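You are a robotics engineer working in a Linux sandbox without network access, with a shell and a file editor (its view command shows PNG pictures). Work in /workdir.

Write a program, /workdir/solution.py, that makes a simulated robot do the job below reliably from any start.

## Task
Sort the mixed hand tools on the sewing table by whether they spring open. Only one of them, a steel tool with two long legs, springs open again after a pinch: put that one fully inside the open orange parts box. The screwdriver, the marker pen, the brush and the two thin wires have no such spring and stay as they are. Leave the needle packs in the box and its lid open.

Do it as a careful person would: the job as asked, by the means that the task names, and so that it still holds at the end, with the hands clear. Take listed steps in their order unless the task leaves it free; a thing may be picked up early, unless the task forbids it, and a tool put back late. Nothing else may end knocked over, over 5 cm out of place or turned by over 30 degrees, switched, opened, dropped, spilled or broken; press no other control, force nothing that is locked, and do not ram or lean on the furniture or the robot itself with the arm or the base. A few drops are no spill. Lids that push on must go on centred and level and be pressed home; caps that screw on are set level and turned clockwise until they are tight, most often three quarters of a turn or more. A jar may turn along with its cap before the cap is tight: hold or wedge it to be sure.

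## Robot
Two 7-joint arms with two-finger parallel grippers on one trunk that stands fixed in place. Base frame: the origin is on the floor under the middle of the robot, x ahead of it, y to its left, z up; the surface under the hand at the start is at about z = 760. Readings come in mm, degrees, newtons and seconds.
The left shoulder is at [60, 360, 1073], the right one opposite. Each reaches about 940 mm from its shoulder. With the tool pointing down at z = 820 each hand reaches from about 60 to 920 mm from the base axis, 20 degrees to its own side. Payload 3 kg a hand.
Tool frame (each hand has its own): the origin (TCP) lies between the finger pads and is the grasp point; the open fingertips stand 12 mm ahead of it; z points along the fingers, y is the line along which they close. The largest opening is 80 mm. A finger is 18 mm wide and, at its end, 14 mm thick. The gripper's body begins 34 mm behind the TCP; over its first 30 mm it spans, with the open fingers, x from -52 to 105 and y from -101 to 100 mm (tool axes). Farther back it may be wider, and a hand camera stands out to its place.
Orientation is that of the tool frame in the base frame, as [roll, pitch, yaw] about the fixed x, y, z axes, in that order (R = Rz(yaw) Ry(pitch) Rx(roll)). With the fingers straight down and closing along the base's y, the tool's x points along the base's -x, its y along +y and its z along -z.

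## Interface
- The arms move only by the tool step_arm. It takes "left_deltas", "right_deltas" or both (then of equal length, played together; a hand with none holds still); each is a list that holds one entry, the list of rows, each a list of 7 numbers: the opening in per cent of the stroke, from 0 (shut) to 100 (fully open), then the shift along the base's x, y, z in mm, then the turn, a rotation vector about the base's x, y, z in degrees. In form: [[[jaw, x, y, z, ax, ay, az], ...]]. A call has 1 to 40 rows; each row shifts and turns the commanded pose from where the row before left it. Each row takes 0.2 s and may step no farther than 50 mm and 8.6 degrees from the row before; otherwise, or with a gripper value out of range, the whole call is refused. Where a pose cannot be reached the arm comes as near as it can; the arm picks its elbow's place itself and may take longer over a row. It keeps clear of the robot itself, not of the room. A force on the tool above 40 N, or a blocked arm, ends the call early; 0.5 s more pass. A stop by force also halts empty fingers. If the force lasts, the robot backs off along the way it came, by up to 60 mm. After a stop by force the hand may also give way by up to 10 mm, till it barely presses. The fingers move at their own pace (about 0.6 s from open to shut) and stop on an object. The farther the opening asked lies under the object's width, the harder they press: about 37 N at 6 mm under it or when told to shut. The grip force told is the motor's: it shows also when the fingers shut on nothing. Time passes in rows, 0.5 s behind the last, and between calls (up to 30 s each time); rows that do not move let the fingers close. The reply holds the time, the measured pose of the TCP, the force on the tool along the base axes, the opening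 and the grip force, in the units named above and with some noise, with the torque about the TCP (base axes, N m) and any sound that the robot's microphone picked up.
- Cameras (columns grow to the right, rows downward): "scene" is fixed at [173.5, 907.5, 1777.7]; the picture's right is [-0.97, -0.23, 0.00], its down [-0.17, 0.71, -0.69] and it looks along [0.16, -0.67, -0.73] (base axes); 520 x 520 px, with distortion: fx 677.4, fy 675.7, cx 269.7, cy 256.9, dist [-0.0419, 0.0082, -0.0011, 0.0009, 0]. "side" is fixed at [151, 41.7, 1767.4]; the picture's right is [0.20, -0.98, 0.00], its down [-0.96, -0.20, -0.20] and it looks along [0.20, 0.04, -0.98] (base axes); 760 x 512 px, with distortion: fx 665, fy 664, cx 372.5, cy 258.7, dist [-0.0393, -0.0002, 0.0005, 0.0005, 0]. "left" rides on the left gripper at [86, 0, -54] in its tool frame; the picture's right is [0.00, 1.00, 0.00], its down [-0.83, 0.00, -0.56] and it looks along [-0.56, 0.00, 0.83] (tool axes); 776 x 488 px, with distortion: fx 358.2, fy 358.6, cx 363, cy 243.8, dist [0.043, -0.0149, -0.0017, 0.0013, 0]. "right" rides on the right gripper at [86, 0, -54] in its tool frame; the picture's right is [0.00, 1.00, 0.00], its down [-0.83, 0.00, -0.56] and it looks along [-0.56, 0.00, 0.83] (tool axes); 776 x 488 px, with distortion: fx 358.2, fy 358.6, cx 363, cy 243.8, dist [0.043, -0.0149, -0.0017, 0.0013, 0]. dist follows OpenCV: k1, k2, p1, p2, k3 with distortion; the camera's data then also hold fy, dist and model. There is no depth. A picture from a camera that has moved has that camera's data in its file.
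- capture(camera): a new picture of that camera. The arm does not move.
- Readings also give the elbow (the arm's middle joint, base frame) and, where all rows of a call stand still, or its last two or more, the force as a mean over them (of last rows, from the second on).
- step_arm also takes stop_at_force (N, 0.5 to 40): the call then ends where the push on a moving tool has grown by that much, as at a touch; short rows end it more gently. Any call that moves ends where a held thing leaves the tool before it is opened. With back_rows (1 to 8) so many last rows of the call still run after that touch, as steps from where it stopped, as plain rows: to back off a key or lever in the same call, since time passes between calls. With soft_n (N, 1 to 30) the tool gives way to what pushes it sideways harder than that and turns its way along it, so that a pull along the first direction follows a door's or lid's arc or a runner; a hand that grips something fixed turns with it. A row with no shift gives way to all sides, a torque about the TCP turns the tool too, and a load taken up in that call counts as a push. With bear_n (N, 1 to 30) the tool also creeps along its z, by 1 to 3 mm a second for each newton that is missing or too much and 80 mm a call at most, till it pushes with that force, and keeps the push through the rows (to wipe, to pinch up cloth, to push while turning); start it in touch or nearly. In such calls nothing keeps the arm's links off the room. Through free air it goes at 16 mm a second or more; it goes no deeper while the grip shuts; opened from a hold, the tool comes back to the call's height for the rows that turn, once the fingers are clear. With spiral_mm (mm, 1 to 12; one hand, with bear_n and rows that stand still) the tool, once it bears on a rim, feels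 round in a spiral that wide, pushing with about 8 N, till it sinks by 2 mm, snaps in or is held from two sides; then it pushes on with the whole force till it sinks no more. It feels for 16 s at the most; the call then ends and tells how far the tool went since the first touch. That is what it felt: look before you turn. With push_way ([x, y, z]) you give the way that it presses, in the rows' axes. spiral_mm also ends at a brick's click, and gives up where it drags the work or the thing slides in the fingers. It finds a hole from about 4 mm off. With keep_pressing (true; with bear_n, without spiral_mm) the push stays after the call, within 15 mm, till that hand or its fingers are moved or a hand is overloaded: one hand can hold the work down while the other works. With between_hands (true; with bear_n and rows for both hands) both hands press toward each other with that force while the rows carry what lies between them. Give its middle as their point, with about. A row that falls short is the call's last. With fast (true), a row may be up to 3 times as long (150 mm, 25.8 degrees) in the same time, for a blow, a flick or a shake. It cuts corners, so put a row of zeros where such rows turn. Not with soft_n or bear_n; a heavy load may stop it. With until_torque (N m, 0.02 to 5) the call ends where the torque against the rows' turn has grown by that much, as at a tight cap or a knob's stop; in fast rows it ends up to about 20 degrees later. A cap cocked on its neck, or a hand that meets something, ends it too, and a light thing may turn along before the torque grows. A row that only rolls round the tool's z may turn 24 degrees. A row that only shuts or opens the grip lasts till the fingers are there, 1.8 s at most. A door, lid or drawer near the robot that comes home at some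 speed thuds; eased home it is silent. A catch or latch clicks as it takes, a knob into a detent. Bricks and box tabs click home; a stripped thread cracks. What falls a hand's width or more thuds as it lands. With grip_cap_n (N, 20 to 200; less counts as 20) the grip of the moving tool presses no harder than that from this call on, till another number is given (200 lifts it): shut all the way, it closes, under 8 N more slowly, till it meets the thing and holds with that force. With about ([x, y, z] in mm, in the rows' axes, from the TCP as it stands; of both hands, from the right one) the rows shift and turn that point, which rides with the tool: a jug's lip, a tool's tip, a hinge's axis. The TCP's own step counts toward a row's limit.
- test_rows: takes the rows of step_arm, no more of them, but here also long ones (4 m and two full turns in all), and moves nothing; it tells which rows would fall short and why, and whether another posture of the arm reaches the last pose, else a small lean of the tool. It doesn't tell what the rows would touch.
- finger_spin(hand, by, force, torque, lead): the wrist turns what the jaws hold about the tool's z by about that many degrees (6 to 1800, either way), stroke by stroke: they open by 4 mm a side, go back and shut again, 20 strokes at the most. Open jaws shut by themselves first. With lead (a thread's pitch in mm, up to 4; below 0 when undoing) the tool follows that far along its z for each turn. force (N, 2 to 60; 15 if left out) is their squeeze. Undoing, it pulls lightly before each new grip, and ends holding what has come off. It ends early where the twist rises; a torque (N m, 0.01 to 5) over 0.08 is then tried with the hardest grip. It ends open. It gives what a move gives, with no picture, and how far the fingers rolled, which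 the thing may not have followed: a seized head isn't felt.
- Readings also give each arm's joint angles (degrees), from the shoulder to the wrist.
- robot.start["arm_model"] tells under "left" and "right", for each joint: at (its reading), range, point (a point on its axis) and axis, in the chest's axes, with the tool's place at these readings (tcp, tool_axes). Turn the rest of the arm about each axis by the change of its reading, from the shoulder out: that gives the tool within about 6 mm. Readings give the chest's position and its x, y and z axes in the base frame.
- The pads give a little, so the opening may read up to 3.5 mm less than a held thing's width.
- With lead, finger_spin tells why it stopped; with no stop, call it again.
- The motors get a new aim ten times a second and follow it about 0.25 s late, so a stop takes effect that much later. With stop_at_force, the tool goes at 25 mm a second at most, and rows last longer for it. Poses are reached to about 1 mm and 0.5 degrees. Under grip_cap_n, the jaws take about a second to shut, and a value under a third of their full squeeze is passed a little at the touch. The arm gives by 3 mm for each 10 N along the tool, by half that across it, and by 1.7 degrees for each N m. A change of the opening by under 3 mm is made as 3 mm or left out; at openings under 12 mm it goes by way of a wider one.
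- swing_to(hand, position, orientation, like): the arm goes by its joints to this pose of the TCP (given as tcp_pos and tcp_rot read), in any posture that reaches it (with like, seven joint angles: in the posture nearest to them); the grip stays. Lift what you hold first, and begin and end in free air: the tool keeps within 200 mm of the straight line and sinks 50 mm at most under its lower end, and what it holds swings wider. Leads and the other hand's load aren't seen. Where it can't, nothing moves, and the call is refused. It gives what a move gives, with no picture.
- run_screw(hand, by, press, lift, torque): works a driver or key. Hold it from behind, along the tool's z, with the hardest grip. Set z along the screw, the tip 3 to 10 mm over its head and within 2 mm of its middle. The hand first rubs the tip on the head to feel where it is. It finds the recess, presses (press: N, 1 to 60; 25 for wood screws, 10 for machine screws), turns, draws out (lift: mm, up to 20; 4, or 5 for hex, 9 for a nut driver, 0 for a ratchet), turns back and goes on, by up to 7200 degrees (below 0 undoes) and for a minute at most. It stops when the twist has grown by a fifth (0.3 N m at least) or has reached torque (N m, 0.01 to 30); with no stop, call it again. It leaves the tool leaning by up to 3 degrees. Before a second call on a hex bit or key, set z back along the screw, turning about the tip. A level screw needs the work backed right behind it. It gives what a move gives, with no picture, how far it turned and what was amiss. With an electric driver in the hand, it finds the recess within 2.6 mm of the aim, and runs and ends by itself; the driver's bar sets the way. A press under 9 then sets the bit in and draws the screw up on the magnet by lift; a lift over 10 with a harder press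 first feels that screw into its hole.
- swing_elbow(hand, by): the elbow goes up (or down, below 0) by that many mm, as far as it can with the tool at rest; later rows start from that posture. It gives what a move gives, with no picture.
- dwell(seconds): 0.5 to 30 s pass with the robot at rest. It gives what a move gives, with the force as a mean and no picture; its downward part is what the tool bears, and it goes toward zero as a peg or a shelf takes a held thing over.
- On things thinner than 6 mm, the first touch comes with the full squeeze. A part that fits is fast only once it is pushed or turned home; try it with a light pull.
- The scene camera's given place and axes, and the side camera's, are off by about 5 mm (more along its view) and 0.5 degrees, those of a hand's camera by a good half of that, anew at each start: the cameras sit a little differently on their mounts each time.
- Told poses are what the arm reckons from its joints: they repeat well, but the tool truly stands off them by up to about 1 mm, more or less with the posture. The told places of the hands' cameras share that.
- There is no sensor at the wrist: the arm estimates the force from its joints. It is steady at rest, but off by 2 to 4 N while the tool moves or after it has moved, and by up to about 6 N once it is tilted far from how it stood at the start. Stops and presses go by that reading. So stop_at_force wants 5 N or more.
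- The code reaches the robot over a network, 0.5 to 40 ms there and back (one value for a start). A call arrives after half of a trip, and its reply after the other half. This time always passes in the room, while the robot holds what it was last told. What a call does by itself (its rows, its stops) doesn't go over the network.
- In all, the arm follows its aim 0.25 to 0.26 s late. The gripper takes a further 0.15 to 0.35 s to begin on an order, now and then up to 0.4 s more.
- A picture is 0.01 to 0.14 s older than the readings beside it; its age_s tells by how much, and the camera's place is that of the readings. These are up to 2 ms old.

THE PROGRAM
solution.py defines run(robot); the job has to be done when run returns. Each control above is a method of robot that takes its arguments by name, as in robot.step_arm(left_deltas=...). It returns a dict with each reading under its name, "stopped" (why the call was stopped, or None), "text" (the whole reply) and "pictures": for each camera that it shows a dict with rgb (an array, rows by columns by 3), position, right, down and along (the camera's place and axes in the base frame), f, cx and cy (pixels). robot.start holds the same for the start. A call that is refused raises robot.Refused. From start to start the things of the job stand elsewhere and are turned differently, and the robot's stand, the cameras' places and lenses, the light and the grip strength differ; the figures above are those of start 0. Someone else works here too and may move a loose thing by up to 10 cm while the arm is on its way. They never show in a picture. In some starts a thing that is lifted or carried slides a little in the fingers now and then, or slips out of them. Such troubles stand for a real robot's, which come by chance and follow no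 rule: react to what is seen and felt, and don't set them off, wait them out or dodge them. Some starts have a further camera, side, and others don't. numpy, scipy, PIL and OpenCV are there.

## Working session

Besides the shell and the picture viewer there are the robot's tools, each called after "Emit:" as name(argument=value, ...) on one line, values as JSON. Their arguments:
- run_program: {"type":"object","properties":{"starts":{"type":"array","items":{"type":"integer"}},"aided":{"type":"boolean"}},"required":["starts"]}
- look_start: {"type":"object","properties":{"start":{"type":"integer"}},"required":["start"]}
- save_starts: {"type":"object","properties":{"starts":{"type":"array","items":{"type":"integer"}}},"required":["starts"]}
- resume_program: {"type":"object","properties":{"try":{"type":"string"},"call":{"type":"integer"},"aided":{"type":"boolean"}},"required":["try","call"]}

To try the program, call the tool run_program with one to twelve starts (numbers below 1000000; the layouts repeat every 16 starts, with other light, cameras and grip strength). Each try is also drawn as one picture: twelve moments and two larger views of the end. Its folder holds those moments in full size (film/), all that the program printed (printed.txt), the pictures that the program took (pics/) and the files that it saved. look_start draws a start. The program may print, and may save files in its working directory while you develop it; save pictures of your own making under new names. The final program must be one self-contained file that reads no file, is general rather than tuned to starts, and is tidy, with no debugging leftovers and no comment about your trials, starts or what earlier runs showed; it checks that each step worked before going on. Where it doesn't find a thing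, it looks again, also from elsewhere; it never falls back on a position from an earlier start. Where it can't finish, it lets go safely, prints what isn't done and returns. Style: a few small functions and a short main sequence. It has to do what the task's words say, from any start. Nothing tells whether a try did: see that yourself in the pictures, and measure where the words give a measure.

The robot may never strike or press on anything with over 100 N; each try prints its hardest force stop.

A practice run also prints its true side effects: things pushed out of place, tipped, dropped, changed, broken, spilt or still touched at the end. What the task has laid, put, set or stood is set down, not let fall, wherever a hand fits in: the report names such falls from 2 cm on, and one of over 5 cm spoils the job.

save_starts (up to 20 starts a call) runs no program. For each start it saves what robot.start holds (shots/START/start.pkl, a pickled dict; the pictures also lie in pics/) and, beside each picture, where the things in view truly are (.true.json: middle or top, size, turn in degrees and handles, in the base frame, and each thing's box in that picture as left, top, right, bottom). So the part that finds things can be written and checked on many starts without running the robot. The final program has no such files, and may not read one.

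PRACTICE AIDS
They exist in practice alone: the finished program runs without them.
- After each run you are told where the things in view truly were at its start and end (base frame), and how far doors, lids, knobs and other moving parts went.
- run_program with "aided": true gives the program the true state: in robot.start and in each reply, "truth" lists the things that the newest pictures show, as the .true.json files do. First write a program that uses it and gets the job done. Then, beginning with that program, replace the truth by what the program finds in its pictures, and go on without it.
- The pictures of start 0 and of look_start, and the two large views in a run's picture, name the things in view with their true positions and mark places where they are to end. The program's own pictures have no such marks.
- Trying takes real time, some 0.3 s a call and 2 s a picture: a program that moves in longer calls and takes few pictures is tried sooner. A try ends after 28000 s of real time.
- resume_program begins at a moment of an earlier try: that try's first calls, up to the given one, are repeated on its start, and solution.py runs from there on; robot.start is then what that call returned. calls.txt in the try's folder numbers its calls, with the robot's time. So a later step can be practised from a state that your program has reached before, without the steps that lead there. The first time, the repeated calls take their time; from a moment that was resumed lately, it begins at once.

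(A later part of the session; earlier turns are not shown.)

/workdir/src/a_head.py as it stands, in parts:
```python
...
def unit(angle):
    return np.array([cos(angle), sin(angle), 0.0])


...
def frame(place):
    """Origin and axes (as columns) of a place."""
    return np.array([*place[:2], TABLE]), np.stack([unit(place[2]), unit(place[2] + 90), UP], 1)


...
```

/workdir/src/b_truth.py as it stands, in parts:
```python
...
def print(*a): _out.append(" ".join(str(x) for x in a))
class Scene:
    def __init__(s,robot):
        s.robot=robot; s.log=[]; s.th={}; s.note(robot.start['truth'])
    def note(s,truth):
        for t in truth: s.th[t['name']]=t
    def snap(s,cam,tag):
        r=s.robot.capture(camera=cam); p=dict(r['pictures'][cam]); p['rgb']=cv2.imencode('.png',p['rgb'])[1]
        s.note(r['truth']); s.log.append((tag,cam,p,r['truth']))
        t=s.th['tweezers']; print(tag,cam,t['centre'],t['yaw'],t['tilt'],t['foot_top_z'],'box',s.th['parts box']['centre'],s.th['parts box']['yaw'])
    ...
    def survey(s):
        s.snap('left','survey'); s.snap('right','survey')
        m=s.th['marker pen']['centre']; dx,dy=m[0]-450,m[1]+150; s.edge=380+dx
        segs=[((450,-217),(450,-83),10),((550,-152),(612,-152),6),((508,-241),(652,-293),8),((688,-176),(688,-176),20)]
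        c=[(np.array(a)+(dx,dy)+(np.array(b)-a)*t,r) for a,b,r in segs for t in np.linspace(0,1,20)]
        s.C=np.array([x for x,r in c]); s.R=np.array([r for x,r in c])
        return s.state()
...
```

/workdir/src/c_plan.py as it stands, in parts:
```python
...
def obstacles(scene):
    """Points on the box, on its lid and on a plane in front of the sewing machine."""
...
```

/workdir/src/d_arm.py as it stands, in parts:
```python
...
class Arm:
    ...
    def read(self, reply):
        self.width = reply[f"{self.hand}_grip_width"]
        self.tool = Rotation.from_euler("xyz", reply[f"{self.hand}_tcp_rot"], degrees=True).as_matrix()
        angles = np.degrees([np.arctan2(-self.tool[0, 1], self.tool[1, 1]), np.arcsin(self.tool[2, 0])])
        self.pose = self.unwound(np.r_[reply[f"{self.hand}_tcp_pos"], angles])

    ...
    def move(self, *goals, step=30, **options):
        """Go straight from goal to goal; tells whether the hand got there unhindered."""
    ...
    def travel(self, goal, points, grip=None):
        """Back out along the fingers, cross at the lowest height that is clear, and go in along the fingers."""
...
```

```bash
cd /workdir; cat src/d_arm.py src/e_steps.py; cat util.py layouts.py; cat runs/006_start7/out.txt runs/006_start9/out.txt
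```

```text
# ---------------------------------------------------------------- motion

class Arm:
    """One arm, with its last readings and the opening that it was last told."""

    def __init__(self, robot, hand):
        self.robot, self.hand, self.opening = robot, hand, 80.0
        self.read(robot.start)

    def read(self, reply):
        self.width = reply[f"{self.hand}_grip_width"]
        self.tool = Rotation.from_euler("xyz", reply[f"{self.hand}_tcp_rot"], degrees=True).as_matrix()
        angles = np.degrees([np.arctan2(-self.tool[0, 1], self.tool[1, 1]), np.arcsin(self.tool[2, 0])])
        self.pose = self.unwound(np.r_[reply[f"{self.hand}_tcp_pos"], angles])

    def unwound(self, pose):
        return np.r_[pose[:3], posture(self.hand, np.array(pose, float))[2], pose[4]]

    def holds(self):
        return self.opening == 0 and self.width > 0.8

    def play(self, rows, **options):
        """Run rows of shifts and turns; tells why they stopped early, or None."""
        for first in range(0, len(rows), 40):
            part = [[self.opening / 0.8, *map(float, row)] for row in rows[first:first + 40]]
            reply = self.robot.step_arm(**{f"{self.hand}_deltas": [part]}, **options)
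            self.read(reply)
            if reply["stopped"]:
                return reply["stopped"]
        return None

    def move(self, *goals, step=30, **options):
        """Go straight from goal to goal; tells whether the hand got there unhindered."""
        rows, last, tool = [], self.pose, self.tool
        for goal in map(self.unwound, goals):
            count = max(np.linalg.norm(goal[:3] - last[:3]) / step, np.linalg.norm(goal[3:] - last[3:]) / 6)
            for pose in np.linspace(last, goal, int(count) + 2)[1:]:
                rows.append([*(pose - last)[:3], *Rotation.from_matrix(axes(pose) @ tool.T).as_rotvec(degrees=True)])
                last, tool = pose, axes(pose)
        stopped = self.play(rows + [np.zeros(6)], **options)
        return not stopped and np.linalg.norm(self.pose - last) < 5

    def set_opening(self, opening):
        if opening != self.opening:
            self.opening = float(opening)
            self.play([np.zeros(6)] * 3)

    def travel(self, goal, points, grip=None):
        """Back out along the fingers, cross at the lowest height that is clear, and go in along the fingers."""
        start, goal, best = self.pose, self.unwound(goal), (-np.inf, None)
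        for height, pull in product(range(860, 1041, 30), (0, 80)):
            out, over = (backed(pose, max(0, height - pose[2]) / cos(pose[4])) for pose in (start, goal))
            way = [out, out - (pull, 0, 0, 0, 0), over - (pull, 0, 0, 0, 0), over]
            poses = np.vstack([np.linspace(a, b, 10, endpoint=False) for a, b in zip(way, way[1:])])
            margins = [margin(self.hand, pose, points, self.opening, grip) for pose in [*poses, over]]
            clear = min(margins) - min(margins[0] - 2, margins[-1] - 2, 30)
            best = max(best, (clear, way), key=lambda entry: entry[0])
            if clear >= 0:
                break
        return self.move(*best[1], goal)


# ---------------------------------------------------------------- the job

def lookout(hand, x=540, y=None):
    """A pose high over the table, with the camera looking down."""
    return np.array([x, 30 + 180 * SIDE[hand] if y is None else y, 1170, 0, 20.0])


def park(arm):
    """Take the hand up and out to its own side."""
    goal = np.array([380, 600 * SIDE[arm.hand], 1150, 0, 0.0])
    if np.linalg.norm(arm.pose - goal) > 20:
        withdraw(arm)
        arm.move(goal, step=45)


def withdraw(arm):
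    """Back out along the fingers until the hand is higher than the lid."""
    if arm.pose[2] < 1010:
        arm.move(backed(arm.pose, (1020 - arm.pose[2]) / cos(arm.pose[4])))


def survey(arms, scene):
    for arm in arms.values():
        withdraw(arm)
        arm.set_opening(80)
    for arm in arms.values():
        arm.move(lookout(arm.hand), step=45)
    return scene.survey()


def choose(scene, tweezers, may_slide, busy):
    """Plan a pinch, or a slide where the tweezers lie too near something for that."""
    hands = {hand: 3 * min(plan_release(hand, scene.box, Grip(110, 14)).margin - 9, 0) + 3 * (hand == busy)
             for hand in SIDE}
    plan = plan_pinch(scene, tweezers, hands)
    slide = plan_slide(scene, tweezers, hands) if may_slide and plan.score < 8 else None
    if not slide and plan.margin < 3:
        raise Failed("no hand fits in at the tweezers")
    return slide or plan


def fetch(arms, scene, tweezers):
    """Pick the tweezers up. Gives the plan that did it, or None if they have to be looked for anew."""
    hand, slides = None, 0
    for _ in range(12):
        plan = choose(scene, tweezers, slides < 4, hand)
        print("plan", plan)
        hand, arm = plan.hand, arms[plan.hand]
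        park(arms["left" if hand == "right" else "right"])
        arm.set_opening(plan.opening)
        hover = arm.unwound(backed(plan.pose, 110))
        if np.linalg.norm(hover - arm.pose) > 15:
            if not arm.travel(hover, obstacles(scene)):
                return None
            tweezers = scene.look(hand, tweezers)
            if tweezers is None:
                return None
            continue
        if not arm.move(hover, backed(plan.pose, 30)):
            return None
        seen = scene.look(hand, tweezers)
        if seen is None or np.linalg.norm(seen - tweezers) > 8:
            arm.move(hover)
            tweezers = scene.look(hand, tweezers)
            if tweezers is None:
                return None
            continue
        arm.move(backed(plan.pose, 10))
        arm.move(backed(plan.pose, -2 if plan.grip else -8), step=2, stop_at_force=6)
        print("touch", arm.pose - arm.unwound(plan.pose))
        if arm.pose[2] - plan.pose[2] > 4:
            return None
        if plan.grip:
            arm.set_opening(0)
            arm.move(backed(arm.pose, 40), step=15)
            print("width", arm.width)
            return plan if arm.holds() else None
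        slides += 1
        arm.move(arm.pose + np.r_[plan.shift, 0, 0], step=5, bear_n=5)
        arm.move(backed(arm.pose, 110))
        tweezers = scene.look(hand, tweezers + plan.shift)
        if tweezers is None:
            return None
    return None


def deliver(arm, scene, grip):
    """Carry the tweezers to the box and set them down in it; tells whether they were let go there."""
    for _ in range(6):
        plan = plan_release(arm.hand, scene.box, grip)
        print("release", plan)
        hover = arm.unwound(backed(plan.pose, 90))
        if np.linalg.norm(hover - arm.pose) > 12:
            arm.travel(hover, obstacles(scene), grip)
            if not arm.holds():
                return False
            scene.look_at_box(arm.hand)
            continue
        arm.move(hover, backed(plan.pose, 20), step=12)
        if not arm.holds():
            return False
        ok = arm.move(plan.pose, step=3, stop_at_force=6)
        print("down", ok, arm.pose - arm.unwound(plan.pose))
        scene.snap(arm.hand, "down")
        arm.set_opening(plan.opening)
        scene.snap(arm.hand, "open")
        arm.move(hover, step=15)
        scene.snap(arm.hand, "up")
        withdraw(arm)
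        arm.set_opening(80)
        scene.snap(arm.hand, "high")
        return True
    return False


def run(robot):
    arms, scene = {hand: Arm(robot, hand) for hand in SIDE}, Scene(robot)
    try:
        for _ in range(4):
            tweezers = survey(arms, scene)
            plan = fetch(arms, scene, tweezers)
            if plan and deliver(arms[plan.hand], scene, plan.grip):
                break
    except Failed as reason:
        print("not done:", reason)
    finally:
        scene.save()
import numpy as np, cv2, pickle
from scipy.spatial.transform import Rotation as Rot
def project(pic,P):
    d=np.asarray(P,float)-pic['position']
    z=np.maximum(d@pic['along'],1e-3); x=d@pic['right']/z; y=d@pic['down']/z
    k1,k2,p1,p2,k3=pic.get('dist',np.zeros(5)); r=x*x+y*y
    g=1+r*(k1+r*(k2+r*k3))
    u=x*g+2*p1*x*y+p2*(r+2*x*x); v=y*g+p1*(r+2*y*y)+2*p2*x*y
    return np.stack([pic['cx']+pic['f']*u,pic['cy']+pic.get('fy',pic['f'])*v],-1)
def pose(r,h): return np.array(r[h+'_tcp_pos']), Rot.from_euler('xyz',r[h+'_tcp_rot'],degrees=True).as_matrix()
# (tweezers x,y,yaw), (box x,y,yaw), stand dx, dy
L=[((409,-123,-83),(468,230,59),0,0),((672,-110,-4),(523,73,-85),50,-100),((601,103,-169),(507,287,170),0,-50),((425,-23,-171),(483,203,-104),0,-50),
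((535,-83,4),(561,78,-123),50,-50),((660,-88,170),(554,210,68),50,-50),((572,17,-28),(498,198,-2),0,0),((587,-101,175),(533,58,-114),50,-100),
((465,-199,-82),(548,50,-102),50,-100),((589,-157,176),(438,96,92),0,-50),((409,-80,-86),(446,153,-111),0,-50),((416,-7,139),(460,277,-159),0,0),
((628,-51,-93),(550,174,3),0,0),((574,-117,-176),(507,139,118),0,-100),((622,-101,-23),(507,191,-168),0,-100),((627,-137,-159),(543,116,80),50,-100)]
survey left [587.0, -101.0, 764.0] 175.0 0 [760.0, 768.0] box [533.0, 58.0, 796.0] -114.0
survey right [587.0, -101.0, 764.0] 175.0 0 [760.0, 768.0] box [533.0, 58.0, 796.0] -114.0
plan Plan(score=np.float64(13.04680978249877), margin=np.float64(8.259259653678924), hand='right', pose=array([626.5, -99.7, 781.7, 490. , -15. ]), opening=0, grip=None, shift=array([ -0., -80.,   0.]))
look right [587.0, -101.0, 764.0] 175.0 0 [760.0, 768.0] box [533.0, 58.0, 796.0] -114.0
plan Plan(score=np.float64(16.04680978249877), margin=np.float64(8.259259653678924), hand='right', pose=array([626.5, -99.7, 781.7, 490. , -15. ]), opening=0, grip=None, shift=array([ -0., -80.,   0.]))
look right [587.0, -101.0, 764.0] 175.0 0 [760.0, 768.0] box [533.0, 58.0, 796.0] -114.0
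touch [1.1 0.4 0.6 0.1 0.1]
look right [586.0, -172.0, 762.0] -173.0 90 [755.0, 769.0] box [533.0, 58.0, 796.0] -114.0
plan Plan(score=np.float64(23.49960321304686), margin=np.float64(23.49960321304686), hand='right', pose=array([ 541.4, -176.2,  773.6,  202. ,   14. ]), opening=28.75, grip=Grip(long=110.5, tilt=14), shift=None)
look right [586.0, -172.0, 762.0] -173.0 90 [755.0, 769.0] box [533.0, 58.0, 796.0] -114.0
plan Plan(score=np.float64(23.49960321304686), margin=np.float64(23.49960321304686), hand='right', pose=array([ 541.4, -176.2,  773.6,  202. ,   14. ]), opening=28.75, grip=Grip(long=110.5, tilt=14), shift=None)
look right [586.0, -172.0, 762.0] -173.0 90 [755.0, 769.0] box [533.0, 58.0, 796.0] -114.0
touch [ 0.1 -0.1  0.6 -0.2 -0.1]
width 3.4
release Plan(score=np.float64(10.316272305752033), margin=np.float64(10.68019484660536), hand='right', pose=array([527.6, 109.7, 802. , 111. ,   0. ]), opening=14, grip=Grip(long=110.5, tilt=14), shift=None)
box right [543.0, 72.0, 870.0] 111.0 90 [848.0, 893.0] box [533.0, 58.0, 796.0] -114.0
release Plan(score=np.float64(10.316272305752033), margin=np.float64(10.68019484660536), hand='right', pose=array([527.6, 109.7, 802. , 111. ,   0. ]), opening=14, grip=Grip(long=110.5, tilt=14), shift=None)
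down True [-0.8 -0.2  1.2 -0.2  0. ]
down right [541.0, 71.0, 782.0] 110.0 90 [760.0, 804.0] box [533.0, 58.0, 796.0] -114.0
open right [541.0, 72.0, 773.0] 110.0 90 [765.0, 781.0] box [533.0, 58.0, 796.0] -114.0
up right [541.0, 72.0, 773.0] 110.0 90 [765.0, 781.0] box [533.0, 58.0, 796.0] -114.0
high right [541.0, 72.0, 773.0] 110.0 90 [765.0, 781.0] box [533.0, 58.0, 796.0] -114.0
survey left [589.0, -157.0, 764.0] 176.0 0 [760.0, 768.0] box [438.0, 96.0, 796.0] 92.0
survey right [589.0, -157.0, 764.0] 176.0 0 [760.0, 768.0] box [438.0, 96.0, 796.0] 92.0
plan Plan(score=25.0, margin=np.float64(34.40944431787216), hand='left', pose=array([ 544.3, -151.9,  773.6,  536. ,   14. ]), opening=22.0, grip=Grip(long=110.5, tilt=14), shift=None)
look left [589.0, -157.0, 764.0] 176.0 0 [760.0, 768.0] box [438.0, 96.0, 796.0] 92.0
plan Plan(score=28.0, margin=np.float64(34.40944431787216), hand='left', pose=array([ 544.3, -151.9,  773.6,  536. ,   14. ]), opening=22.0, grip=Grip(long=110.5, tilt=14), shift=None)
look left [661.0, -143.0, 764.0] -172.0 0 [760.0, 768.0] box [438.0, 96.0, 796.0] 92.0
look left [672.0, -141.0, 764.0] -171.0 0 [760.0, 768.0] box [438.0, 96.0, 796.0] 92.0
plan Plan(score=np.float64(26.85194013002757), margin=np.float64(23.85194013002757), hand='left', pose=array([ 627.3, -146. ,  773.6,  189. ,   14. ]), opening=22.0, grip=Grip(long=110.5, tilt=14), shift=None)
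look left [672.0, -141.0, 764.0] -171.0 0 [760.0, 768.0] box [438.0, 96.0, 796.0] 92.0
plan Plan(score=np.float64(26.85194013002757), margin=np.float64(23.85194013002757), hand='left', pose=array([ 627.3, -146. ,  773.6,  189. ,   14. ]), opening=22.0, grip=Grip(long=110.5, tilt=14), shift=None)
look left [672.0, -141.0, 764.0] -171.0 0 [760.0, 768.0] box [438.0, 96.0, 796.0] 92.0
touch [ 0.3  0.   0.3  0.2 -0.2]
width 3.5
release Plan(score=np.float64(9.044117387458687), margin=np.float64(10.68019484660536), hand='left', pose=array([466.8,  50.8, 805. , 317. ,   8. ]), opening=14, grip=Grip(long=110.5, tilt=14), shift=None)
box left [442.0, 73.0, 880.0] -46.0 6 [869.0, 891.0] box [438.0, 96.0, 796.0] 92.0
release Plan(score=np.float64(9.044117387458687), margin=np.float64(10.68019484660536), hand='left', pose=array([466.8,  50.8, 805. , 317. ,   8. ]), opening=14, grip=Grip(long=110.5, tilt=14), shift=None)
down True [ 0.3  0.1  0.3  0.4 -0. ]
down left [434.0, 81.0, 790.0] -45.0 6 [779.0, 801.0] box [438.0, 96.0, 796.0] 92.0
open left [441.0, 85.0, 773.0] -36.0 90 [765.0, 781.0] box [438.0, 96.0, 796.0] 92.0
up left [441.0, 85.0, 773.0] -36.0 90 [765.0, 781.0] box [438.0, 96.0, 796.0] 92.0
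high left [441.0, 85.0, 773.0] -36.0 90 [765.0, 781.0] box [438.0, 96.0, 796.0] 92.0
```

```bash
cd /workdir; cat > sheet.py <<'E'
import sys,pickle,cv2,numpy as np
def load(path):
    L=pickle.load(open(path,'rb')); out=[]
    for tag,cam,p,truth in L:
        p=dict(p); p['rgb']=cv2.imdecode(p['rgb'],1); out.append((tag,cam,p,truth))
    return out
if __name__=='__main__':
    L=load(sys.argv[1]+'/log.pkl'); idx=[int(a) for a in sys.argv[3:]] or range(len(L))
    ims=[]
    for i in idx:
        tag,cam,p,t=L[i]; im=cv2.resize(p['rgb'][:,:,::-1],(582,366),interpolation=cv2.INTER_AREA).copy()
        cv2.putText(im,f"{i} {tag} {cam}",(5,20),0,0.6,(0,0,255),2); ims.append(im)
    while len(ims)%3: ims.append(ims[0]*0)
    cv2.imwrite(sys.argv[2],np.vstack([np.hstack(ims[i:i+3]) for i in range(0,len(ims),3)]))
E
python sheet.py runs/006_start7 v/a.png; python sheet.py runs/006_start9 v/b.png
```

```text
(no output)
```

View /workdir/v/a.png

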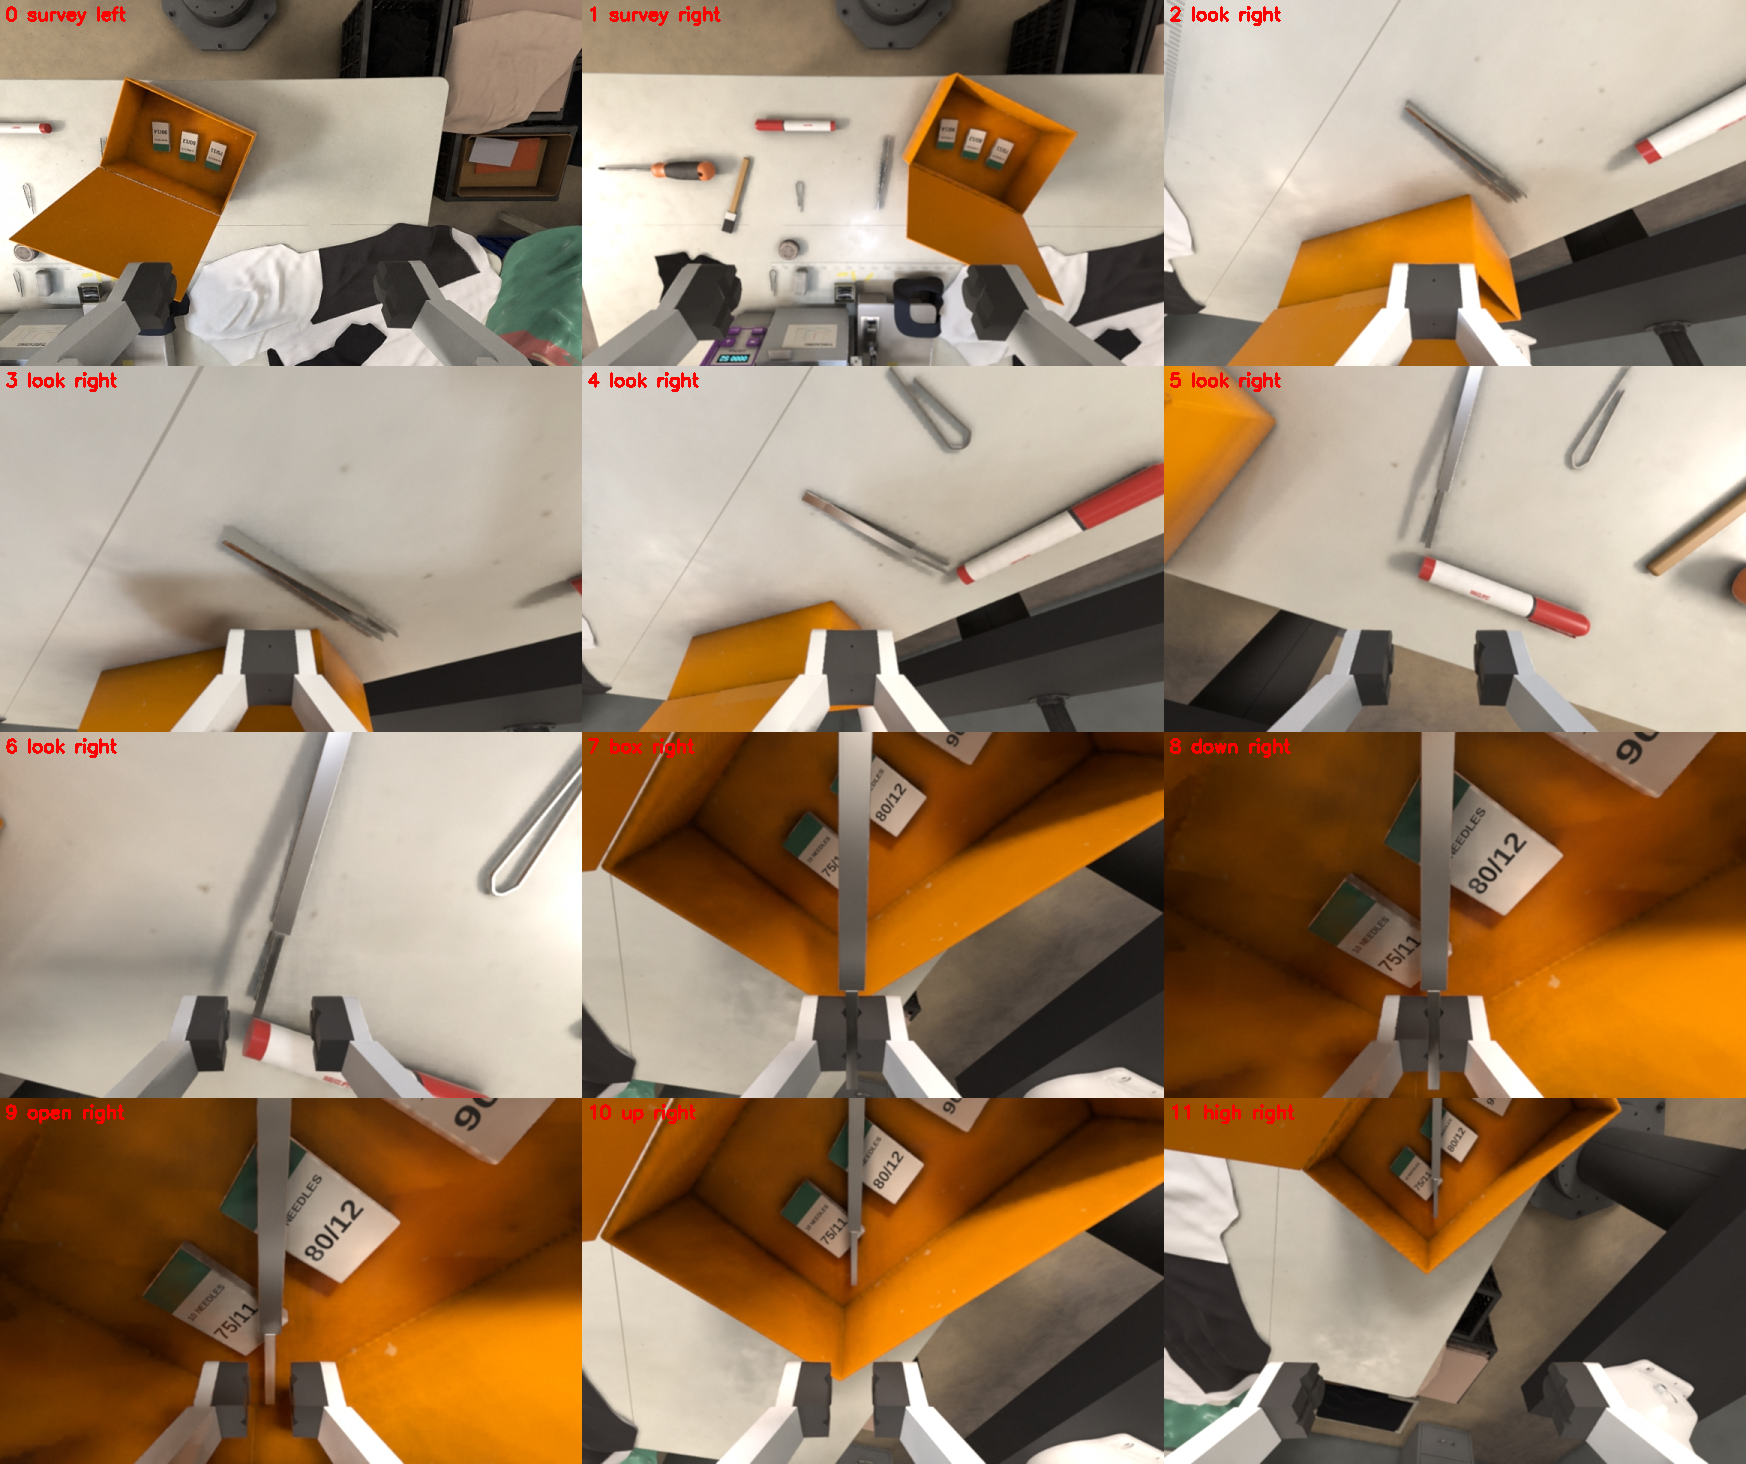

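View /workdir/v/b.png

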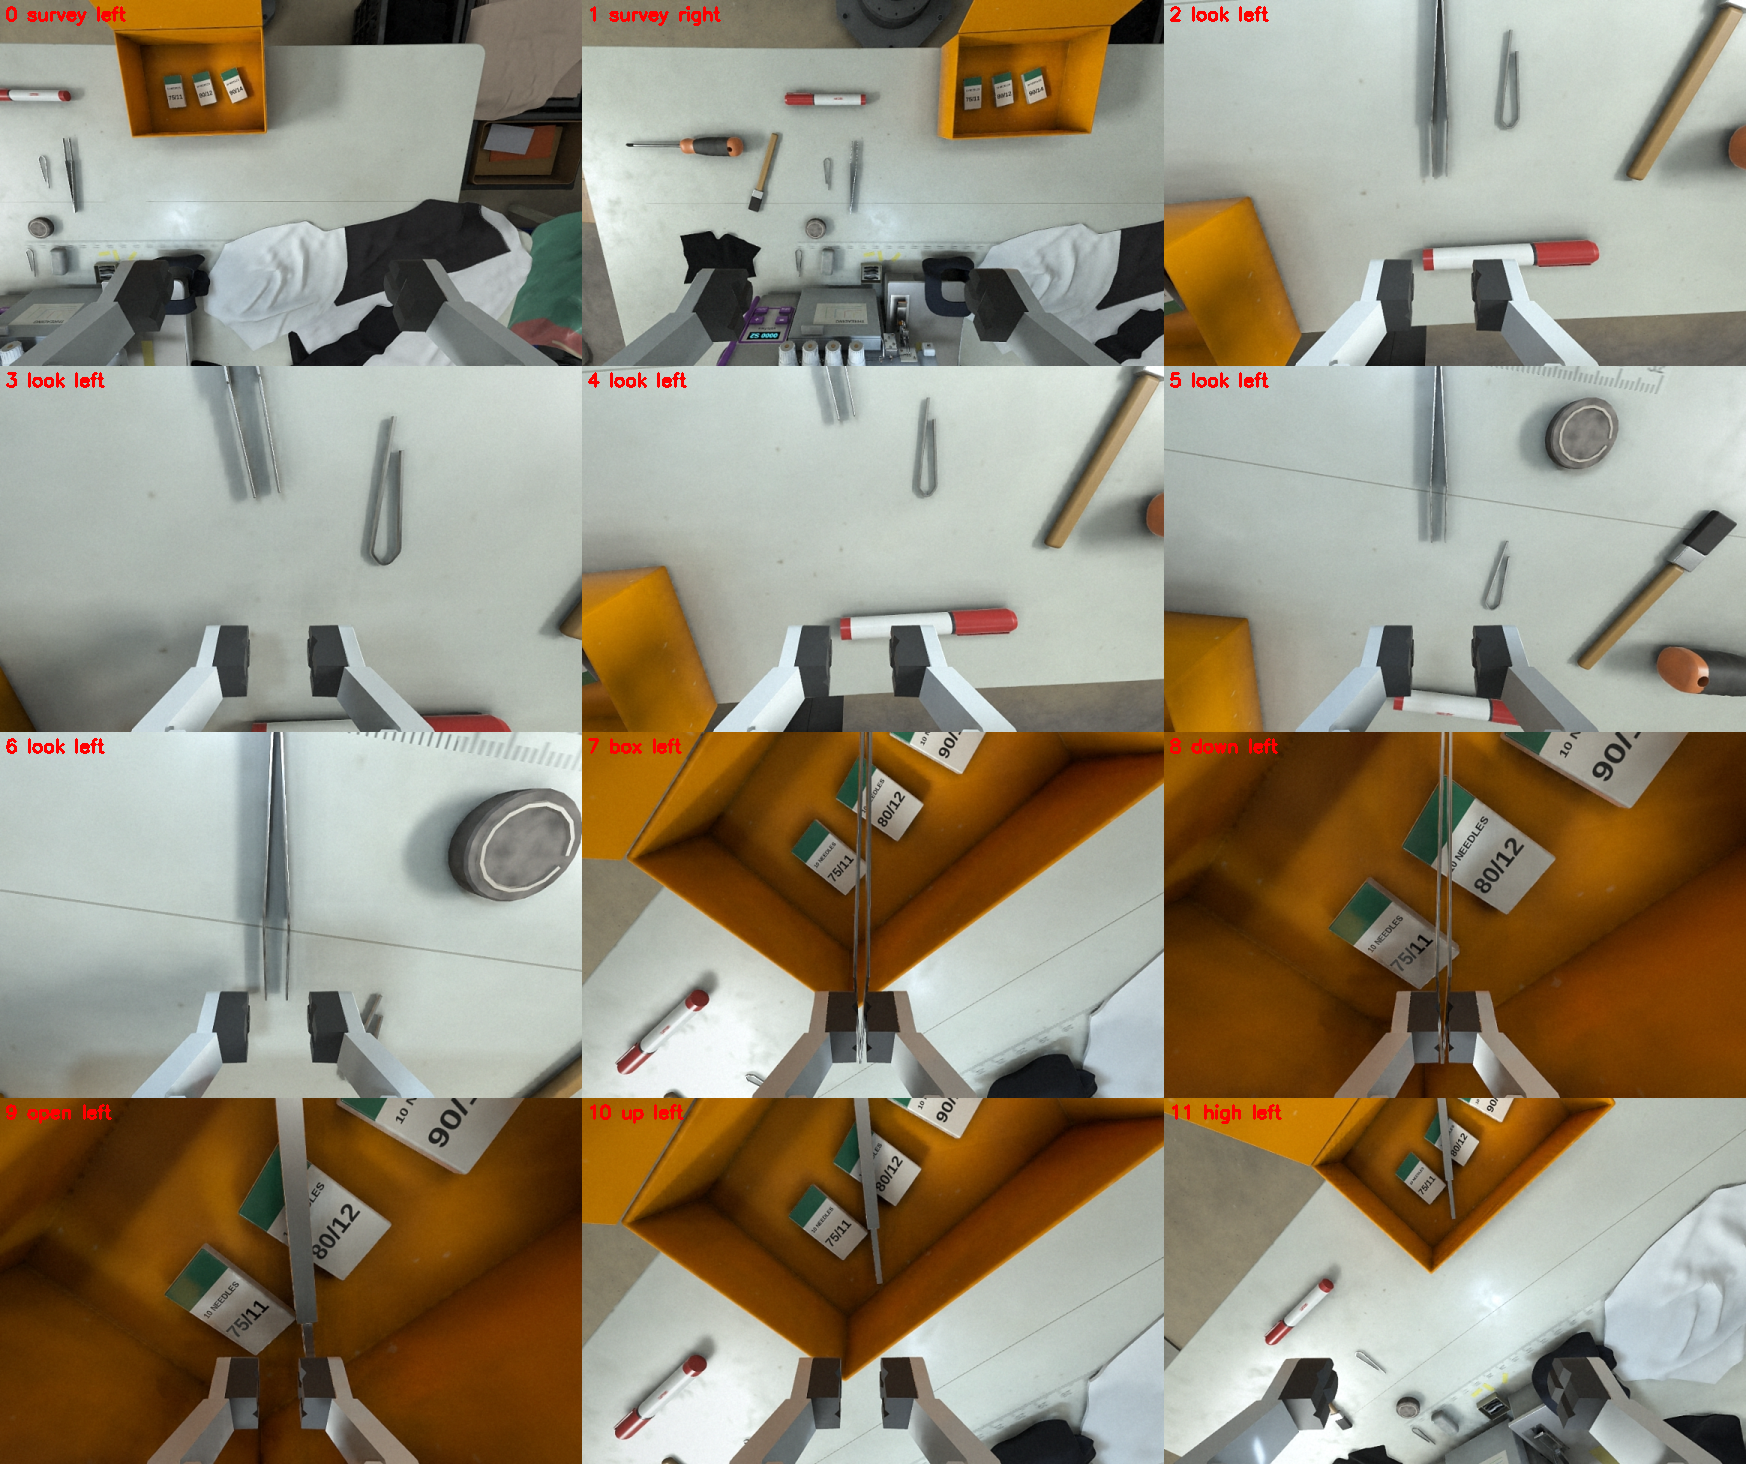

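```bash
cd /workdir; python - <<'E'
import re
s=open('src/b_truth.py').read()
s=s.replace("s.snap('left','survey'); s.snap('right','survey')","s.snap('left','survey'); s.snap('right','survey')\n        for c in ('scene','side'):\n            if c in s.robot.start['pictures']: s.snap(c,'fixed')")
s=s.replace("s.robot=robot; s.log=[]; s.th={}; s.note(robot.start['truth'])","s.robot=robot; s.log=[]; s.th={}; s.note(robot.start['truth'])\n        for cam,p in robot.start['pictures'].items():\n            p=dict(p); p['rgb']=cv2.imencode('.png',p['rgb'])[1]; s.log.append(('start',cam,p,robot.start['truth']))")
open('src/b_truth.py','w').write(s)
s=open('src/e_steps.py').read()
s=s.replace('''        scene.snap(arm.hand, "open")
''','').replace('''        scene.snap(arm.hand, "up")
''','')
s=s.replace('''        scene.snap(arm.hand, "high")
''','''        spot = frame(scene.box)[0] - 15 * unit(scene.box[2] + 90)
        arm.move([spot[0] + 20, spot[1], 1080, 0, 20], step=45)
        scene.snap(arm.hand, "check")
''')
s=s.replace('''            arm.travel(hover, obstacles(scene), grip)
''','''            print("travel", arm.travel(hover, obstacles(scene), grip), arm.width)
''')
s=s.replace('''            print("width", arm.width)
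''','''            print("width", arm.width)
            scene.snap(hand, "lifted")
''')
open('src/e_steps.py','w').write(s)
E
cat src/a_head.py src/b_truth.py src/c_plan.py src/d_arm.py src/e_steps.py > solution.py; python -c "import solution"
```

```text
(no output)
```

Emit:
run_program(starts=[32,33,34,35,36,37,38,40,42,43,44,46], aided=true)

```text
start 32: the program ran to its end; ended at 48 s after 34 calls; force stops 0; side effects: none; picture: runs/007_start32/film.png
truly, at the start (base frame, mm): tweezers middle [409.0, -123.0, 764.0], turned -83.0 degrees; parts box middle [468.0, 230.0, 796.0], turned 59.0 degrees; lamp head middle [802.0, -22.0, 1086.0], turned to 0.0 degrees (shut -50.0, open 50.0); parts box lid middle [379.0, 284.0, 901.0], turned to 115.0 degrees (shut 0.0, open 115.0); machine thread middle [858.0, -285.0, 1065.0]; upper looper tension knob middle [808.0, -163.0, 937.0], turned to 0.0 degrees (shut -120.0, open 120.0); lower looper tension knob middle [808.0, -195.0, 937.0], turned to 0.0 degrees (shut -120.0, open 120.0); right needle tension knob middle [808.0, -131.0, 937.0], turned to 0.0 degrees (shut -120.0, open 120.0); left needle tension knob middle [808.0, -99.0, 937.0], turned to 0.0 degrees (shut -120.0, open 120.0); lamp neck middle [897.0, -132.0, 1052.0], turned to 0.0 degrees (shut -25.0, open 70.0); machine thread middle [892.0, -257.0, 1065.0]; needle magnet middle [854.0, -265.0, 988.0], turned -70.0 degrees; machine thread middle [930.0, -197.0, 1075.0]; lamp button middle [917.0, -253.0, 1009.0], slid to -0.0 (shut 0.0, open 2.0); machine thread middle [951.0, -152.0, 1075.0]; needle pack middle [491.0, 274.0, 767.0], turned 79.0 degrees
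truly, at the end (base frame, mm): tweezers middle [458.0, 218.0, 775.0], turned -167.0 degrees; parts box middle [468.0, 230.0, 796.0], turned 59.0 degrees; parts box lid middle [379.0, 284.0, 901.0], turned to 115.0 degrees (shut 0.0, open 115.0); tweezers arm middle [459.0, 224.0, 775.0], turned to -0.0 degrees (shut 0.0, open 4.0); needle pack middle [468.0, 230.0, 767.0], turned 71.0 degrees; needle pack middle [491.0, 274.0, 767.0], turned 79.0 degrees; needle pack middle [445.0, 185.0, 767.0], turned 63.0 degrees; lamp head middle [802.0, -22.0, 1086.0], turned to 0.0 degrees (shut -50.0, open 50.0); collar middle [783.0, 81.0, 802.0], its own corners [[768.0, 107.0, 761.0], [751.0, 36.0, 771.0], [818.0, 34.0, 826.0], [838.0, 124.0, 763.0]], 67% lying open; shirt front piece middle [815.0, 280.0, 763.0], its own corners [[691.0, 399.0, 763.0], [725.0, 167.0, 763.0], [981.0, 217.0, 761.0], [877.0, 372.0, 765.0]], 100% lying open
truly, parts that move: lamp head turns from -50 (shut) to 50 (open) degrees: 0 at the start, 0 to 0 on the way, 0 at the end; parts box lid turns from 0 (shut) to 115 (open) degrees: 115 at the start, 115 to 115 on the way, 115 at the end; upper looper tension knob turns from -120 (shut) to 120 (open) degrees: 0 at the start, 0 to 0 on the way, 0 at the end; lower looper tension knob turns from -120 (shut) to 120 (open) degrees: 0 at the start, 0 to 0 on the way, 0 at the end; right needle tension knob turns from -120 (shut) to 120 (open) degrees: 0 at the start, 0 to 0 on the way, 0 at the end; left needle tension knob turns from -120 (shut) to 120 (open) degrees: 0 at the start, 0 to 0 on the way, 0 at the end; lamp neck turns from -25 (shut) to 70 (open) degrees: 0 at the start, 0 to 0 on the way, 0 at the end; lamp button slides from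 0 (shut) to 2 (open) mm: -0 at the start, -0 to -0 on the way, -0 at the end

start 33: the program ran to its end; ended at 89 s after 57 calls; force stops 1, the hardest at 40 N; side effects: none; picture: runs/007_start33/film.png
truly, at the start (base frame, mm): tweezers middle [672.0, -110.0, 764.0], turned -4.0 degrees; parts box middle [523.0, 73.0, 796.0], turned -85.0 degrees; parts box lid middle [627.0, 82.0, 901.0], turned to 115.0 degrees (shut 0.0, open 115.0); lower looper tension knob middle [858.0, -295.0, 937.0], turned to 0.0 degrees (shut -120.0, open 120.0); machine thread middle [908.0, -385.0, 1065.0]; upper looper tension knob middle [858.0, -263.0, 937.0], turned to 0.0 degrees (shut -120.0, open 120.0); right needle tension knob middle [858.0, -231.0, 937.0], turned to 0.0 degrees (shut -120.0, open 120.0); lamp head middle [852.0, -122.0, 1086.0], turned to 0.0 degrees (shut -50.0, open 50.0); needle magnet middle [904.0, -365.0, 988.0], turned -70.0 degrees; left needle tension knob middle [858.0, -199.0, 937.0], turned to 0.0 degrees (shut -120.0, open 120.0); machine thread middle [942.0, -357.0, 1065.0]; lint brush middle [630.0, -367.0, 763.0], turned -20.0 degrees; lamp neck middle [947.0, -232.0, 1052.0], turned to 0.0 degrees (shut -25.0, open 70.0); threading wire middle [631.0, -252.0, 762.0], turned -90.0 degrees; needle pack middle [515.0, 122.0, 767.0], turned -81.0 degrees; elastic roll middle [738.0, -276.0, 766.0], turned -90.0 degrees
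truly, at the end (base frame, mm): tweezers middle [519.0, 82.0, 773.0], turned 145.0 degrees; parts box middle [523.0, 73.0, 796.0], turned -85.0 degrees; parts box lid middle [627.0, 82.0, 901.0], turned to 115.0 degrees (shut 0.0, open 115.0); tweezers arm middle [521.0, 80.0, 779.0], turned to -0.0 degrees (shut 0.0, open 4.0); needle pack middle [523.0, 73.0, 767.0], turned -73.0 degrees; needle pack middle [531.0, 24.0, 767.0], turned -65.0 degrees; needle pack middle [515.0, 122.0, 767.0], turned -81.0 degrees; lamp head middle [852.0, -122.0, 1086.0], turned to 0.0 degrees (shut -50.0, open 50.0); collar middle [833.0, -19.0, 802.0], its own corners [[818.0, 7.0, 761.0], [801.0, -64.0, 771.0], [868.0, -66.0, 826.0], [888.0, 24.0, 763.0]], 67% lying open; cross screwdriver middle [580.0, -500.0, 775.0], turned -90.0 degrees; marker pen middle [500.0, -250.0, 769.0], turned -90.0 degrees
truly, parts that move: parts box lid turns from 0 (shut) to 115 (open) degrees: 115 at the start, 115 to 115 on the way, 115 at the end; lower looper tension knob turns from -120 (shut) to 120 (open) degrees: 0 at the start, 0 to 0 on the way, 0 at the end; upper looper tension knob turns from -120 (shut) to 120 (open) degrees: 0 at the start, 0 to 0 on the way, 0 at the end; right needle tension knob turns from -120 (shut) to 120 (open) degrees: 0 at the start, 0 to 0 on the way, 0 at the end; lamp head turns from -50 (shut) to 50 (open) degrees: 0 at the start, 0 to 0 on the way, 0 at the end; left needle tension knob turns from -120 (shut) to 120 (open) degrees: 0 at the start, 0 to 0 on the way, 0 at the end; lamp neck turns from -25 (shut) to 70 (open) degrees: 0 at the start, 0 to 0 on the way, 0 at the end; tweezers arm turns from 0 (shut) to 4 (open) degrees: -0 at the start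, -0 to 4.4 on the way, -0 at the end

start 34: the program ran to its end; ended at 71 s after 38 calls; force stops 0; side effects: none; picture: runs/007_start34/film.png
truly, at the start (base frame, mm): tweezers middle [601.0, 103.0, 764.0], turned -169.0 degrees; parts box middle [507.0, 287.0, 796.0], turned 170.0 degrees; lamp head middle [802.0, -72.0, 1086.0], turned to 0.0 degrees (shut -50.0, open 50.0); parts box lid middle [489.0, 184.0, 901.0], turned to 115.0 degrees (shut 0.0, open 115.0); left needle tension knob middle [808.0, -149.0, 937.0], turned to 0.0 degrees (shut -120.0, open 120.0); needle pack middle [457.0, 292.0, 767.0], turned -170.0 degrees; right needle tension knob middle [808.0, -181.0, 937.0], turned to 0.0 degrees (shut -120.0, open 120.0); needle pack middle [507.0, 287.0, 767.0], turned -178.0 degrees; needle pack middle [557.0, 282.0, 767.0], turned 174.0 degrees; foot pressure screw middle [908.0, -60.0, 1006.0], turned to 0.0 degrees (shut -180.0, open 180.0); needle bar middle [841.0, -66.0, 876.0], slid to 0.0 (shut 0.0, open 20.0); lamp neck middle [897.0, -182.0, 1052.0], turned to 0.0 degrees (shut -25.0, open 70.0); lower looper tension knob middle [808.0, -245.0, 937.0], turned to 0.0 degrees (shut -120.0, open 120.0); collar middle [783.0, 31.0, 802.0], its own corners [[768.0, 57.0, 761.0], [751.0, -14.0, 771.0], [818.0, -16.0, 826.0], [838.0, 74.0, 763.0]], 67% lying open; tweezers arm middle [602.0, 109.0, 764.0], turned to -0.0 degrees (shut 0.0, open 4.0); oil plug middle [924.0, -155.0, 996.0], turned -90.0 degrees
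truly, at the end (base frame, mm): tweezers middle [492.0, 284.0, 773.0], turned 122.0 degrees; parts box middle [507.0, 287.0, 796.0], turned 170.0 degrees; parts box lid middle [489.0, 184.0, 901.0], turned to 115.0 degrees (shut 0.0, open 115.0); tweezers arm middle [493.0, 282.0, 779.0], turned to -0.0 degrees (shut 0.0, open 4.0); needle pack middle [457.0, 292.0, 767.0], turned -170.0 degrees; needle pack middle [507.0, 287.0, 767.0], turned -178.0 degrees; needle pack middle [557.0, 282.0, 767.0], turned 174.0 degrees; shirt front piece middle [815.0, 230.0, 763.0], its own corners [[691.0, 349.0, 763.0], [725.0, 117.0, 763.0], [981.0, 167.0, 761.0], [877.0, 322.0, 765.0]], 100% lying open
truly, parts that move: lamp head turns from -50 (shut) to 50 (open) degrees: 0 at the start, 0 to 0 on the way, 0 at the end; parts box lid turns from 0 (shut) to 115 (open) degrees: 115 at the start, 115 to 115 on the way, 115 at the end; left needle tension knob turns from -120 (shut) to 120 (open) degrees: 0 at the start, 0 to 0 on the way, 0 at the end; right needle tension knob turns from -120 (shut) to 120 (open) degrees: 0 at the start, 0 to 0 on the way, 0 at the end; foot pressure screw turns from -180 (shut) to 180 (open) degrees: 0 at the start, 0 to 0 on the way, 0 at the end; needle bar slides from 0 (shut) to 20 (open) mm: 0 at the start, 0 to 0 on the way, 0 at the end; lamp neck turns from -25 (shut) to 70 (open) degrees: 0 at the start, 0 to 0 on the way, 0 at the end; lower looper tension knob turns from -120 (shut) to 120 (open) degrees: 0 at the start, 0 to 0 on the way, 0 at the end

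start 35: the program ran to its end; ended at 80 s after 48 calls; force stops 0; side effects: none; picture: runs/007_start35/film.png
truly, at the start (base frame, mm): tweezers middle [425.0, -23.0, 764.0], turned -171.0 degrees; parts box middle [483.0, 203.0, 796.0], turned -104.0 degrees; parts box lid middle [584.0, 178.0, 901.0], turned to 115.0 degrees (shut 0.0, open 115.0); needle pack middle [492.0, 252.0, 767.0], turned -100.0 degrees; left needle tension knob middle [808.0, -149.0, 937.0], turned to 0.0 degrees (shut -120.0, open 120.0); needle pack middle [483.0, 203.0, 767.0], turned -92.0 degrees; right needle tension knob middle [808.0, -181.0, 937.0], turned to 0.0 degrees (shut -120.0, open 120.0); upper looper tension knob middle [808.0, -213.0, 937.0], turned to 0.0 degrees (shut -120.0, open 120.0); lower looper tension knob middle [808.0, -245.0, 937.0], turned to 0.0 degrees (shut -120.0, open 120.0); needle pack middle [474.0, 154.0, 767.0], turned -84.0 degrees; threading wire middle [581.0, -202.0, 762.0], turned -90.0 degrees; marker pen middle [450.0, -200.0, 769.0], turned -90.0 degrees; foot pressure screw middle [908.0, -60.0, 1006.0], turned to 0.0 degrees (shut -180.0, open 180.0); needle bar middle [841.0, -66.0, 876.0], slid to 0.0 (shut 0.0, open 20.0); tweezers arm middle [426.0, -17.0, 764.0], turned to -0.0 degrees (shut 0.0, open 4.0); machine thread middle [858.0, -335.0, 1065.0]
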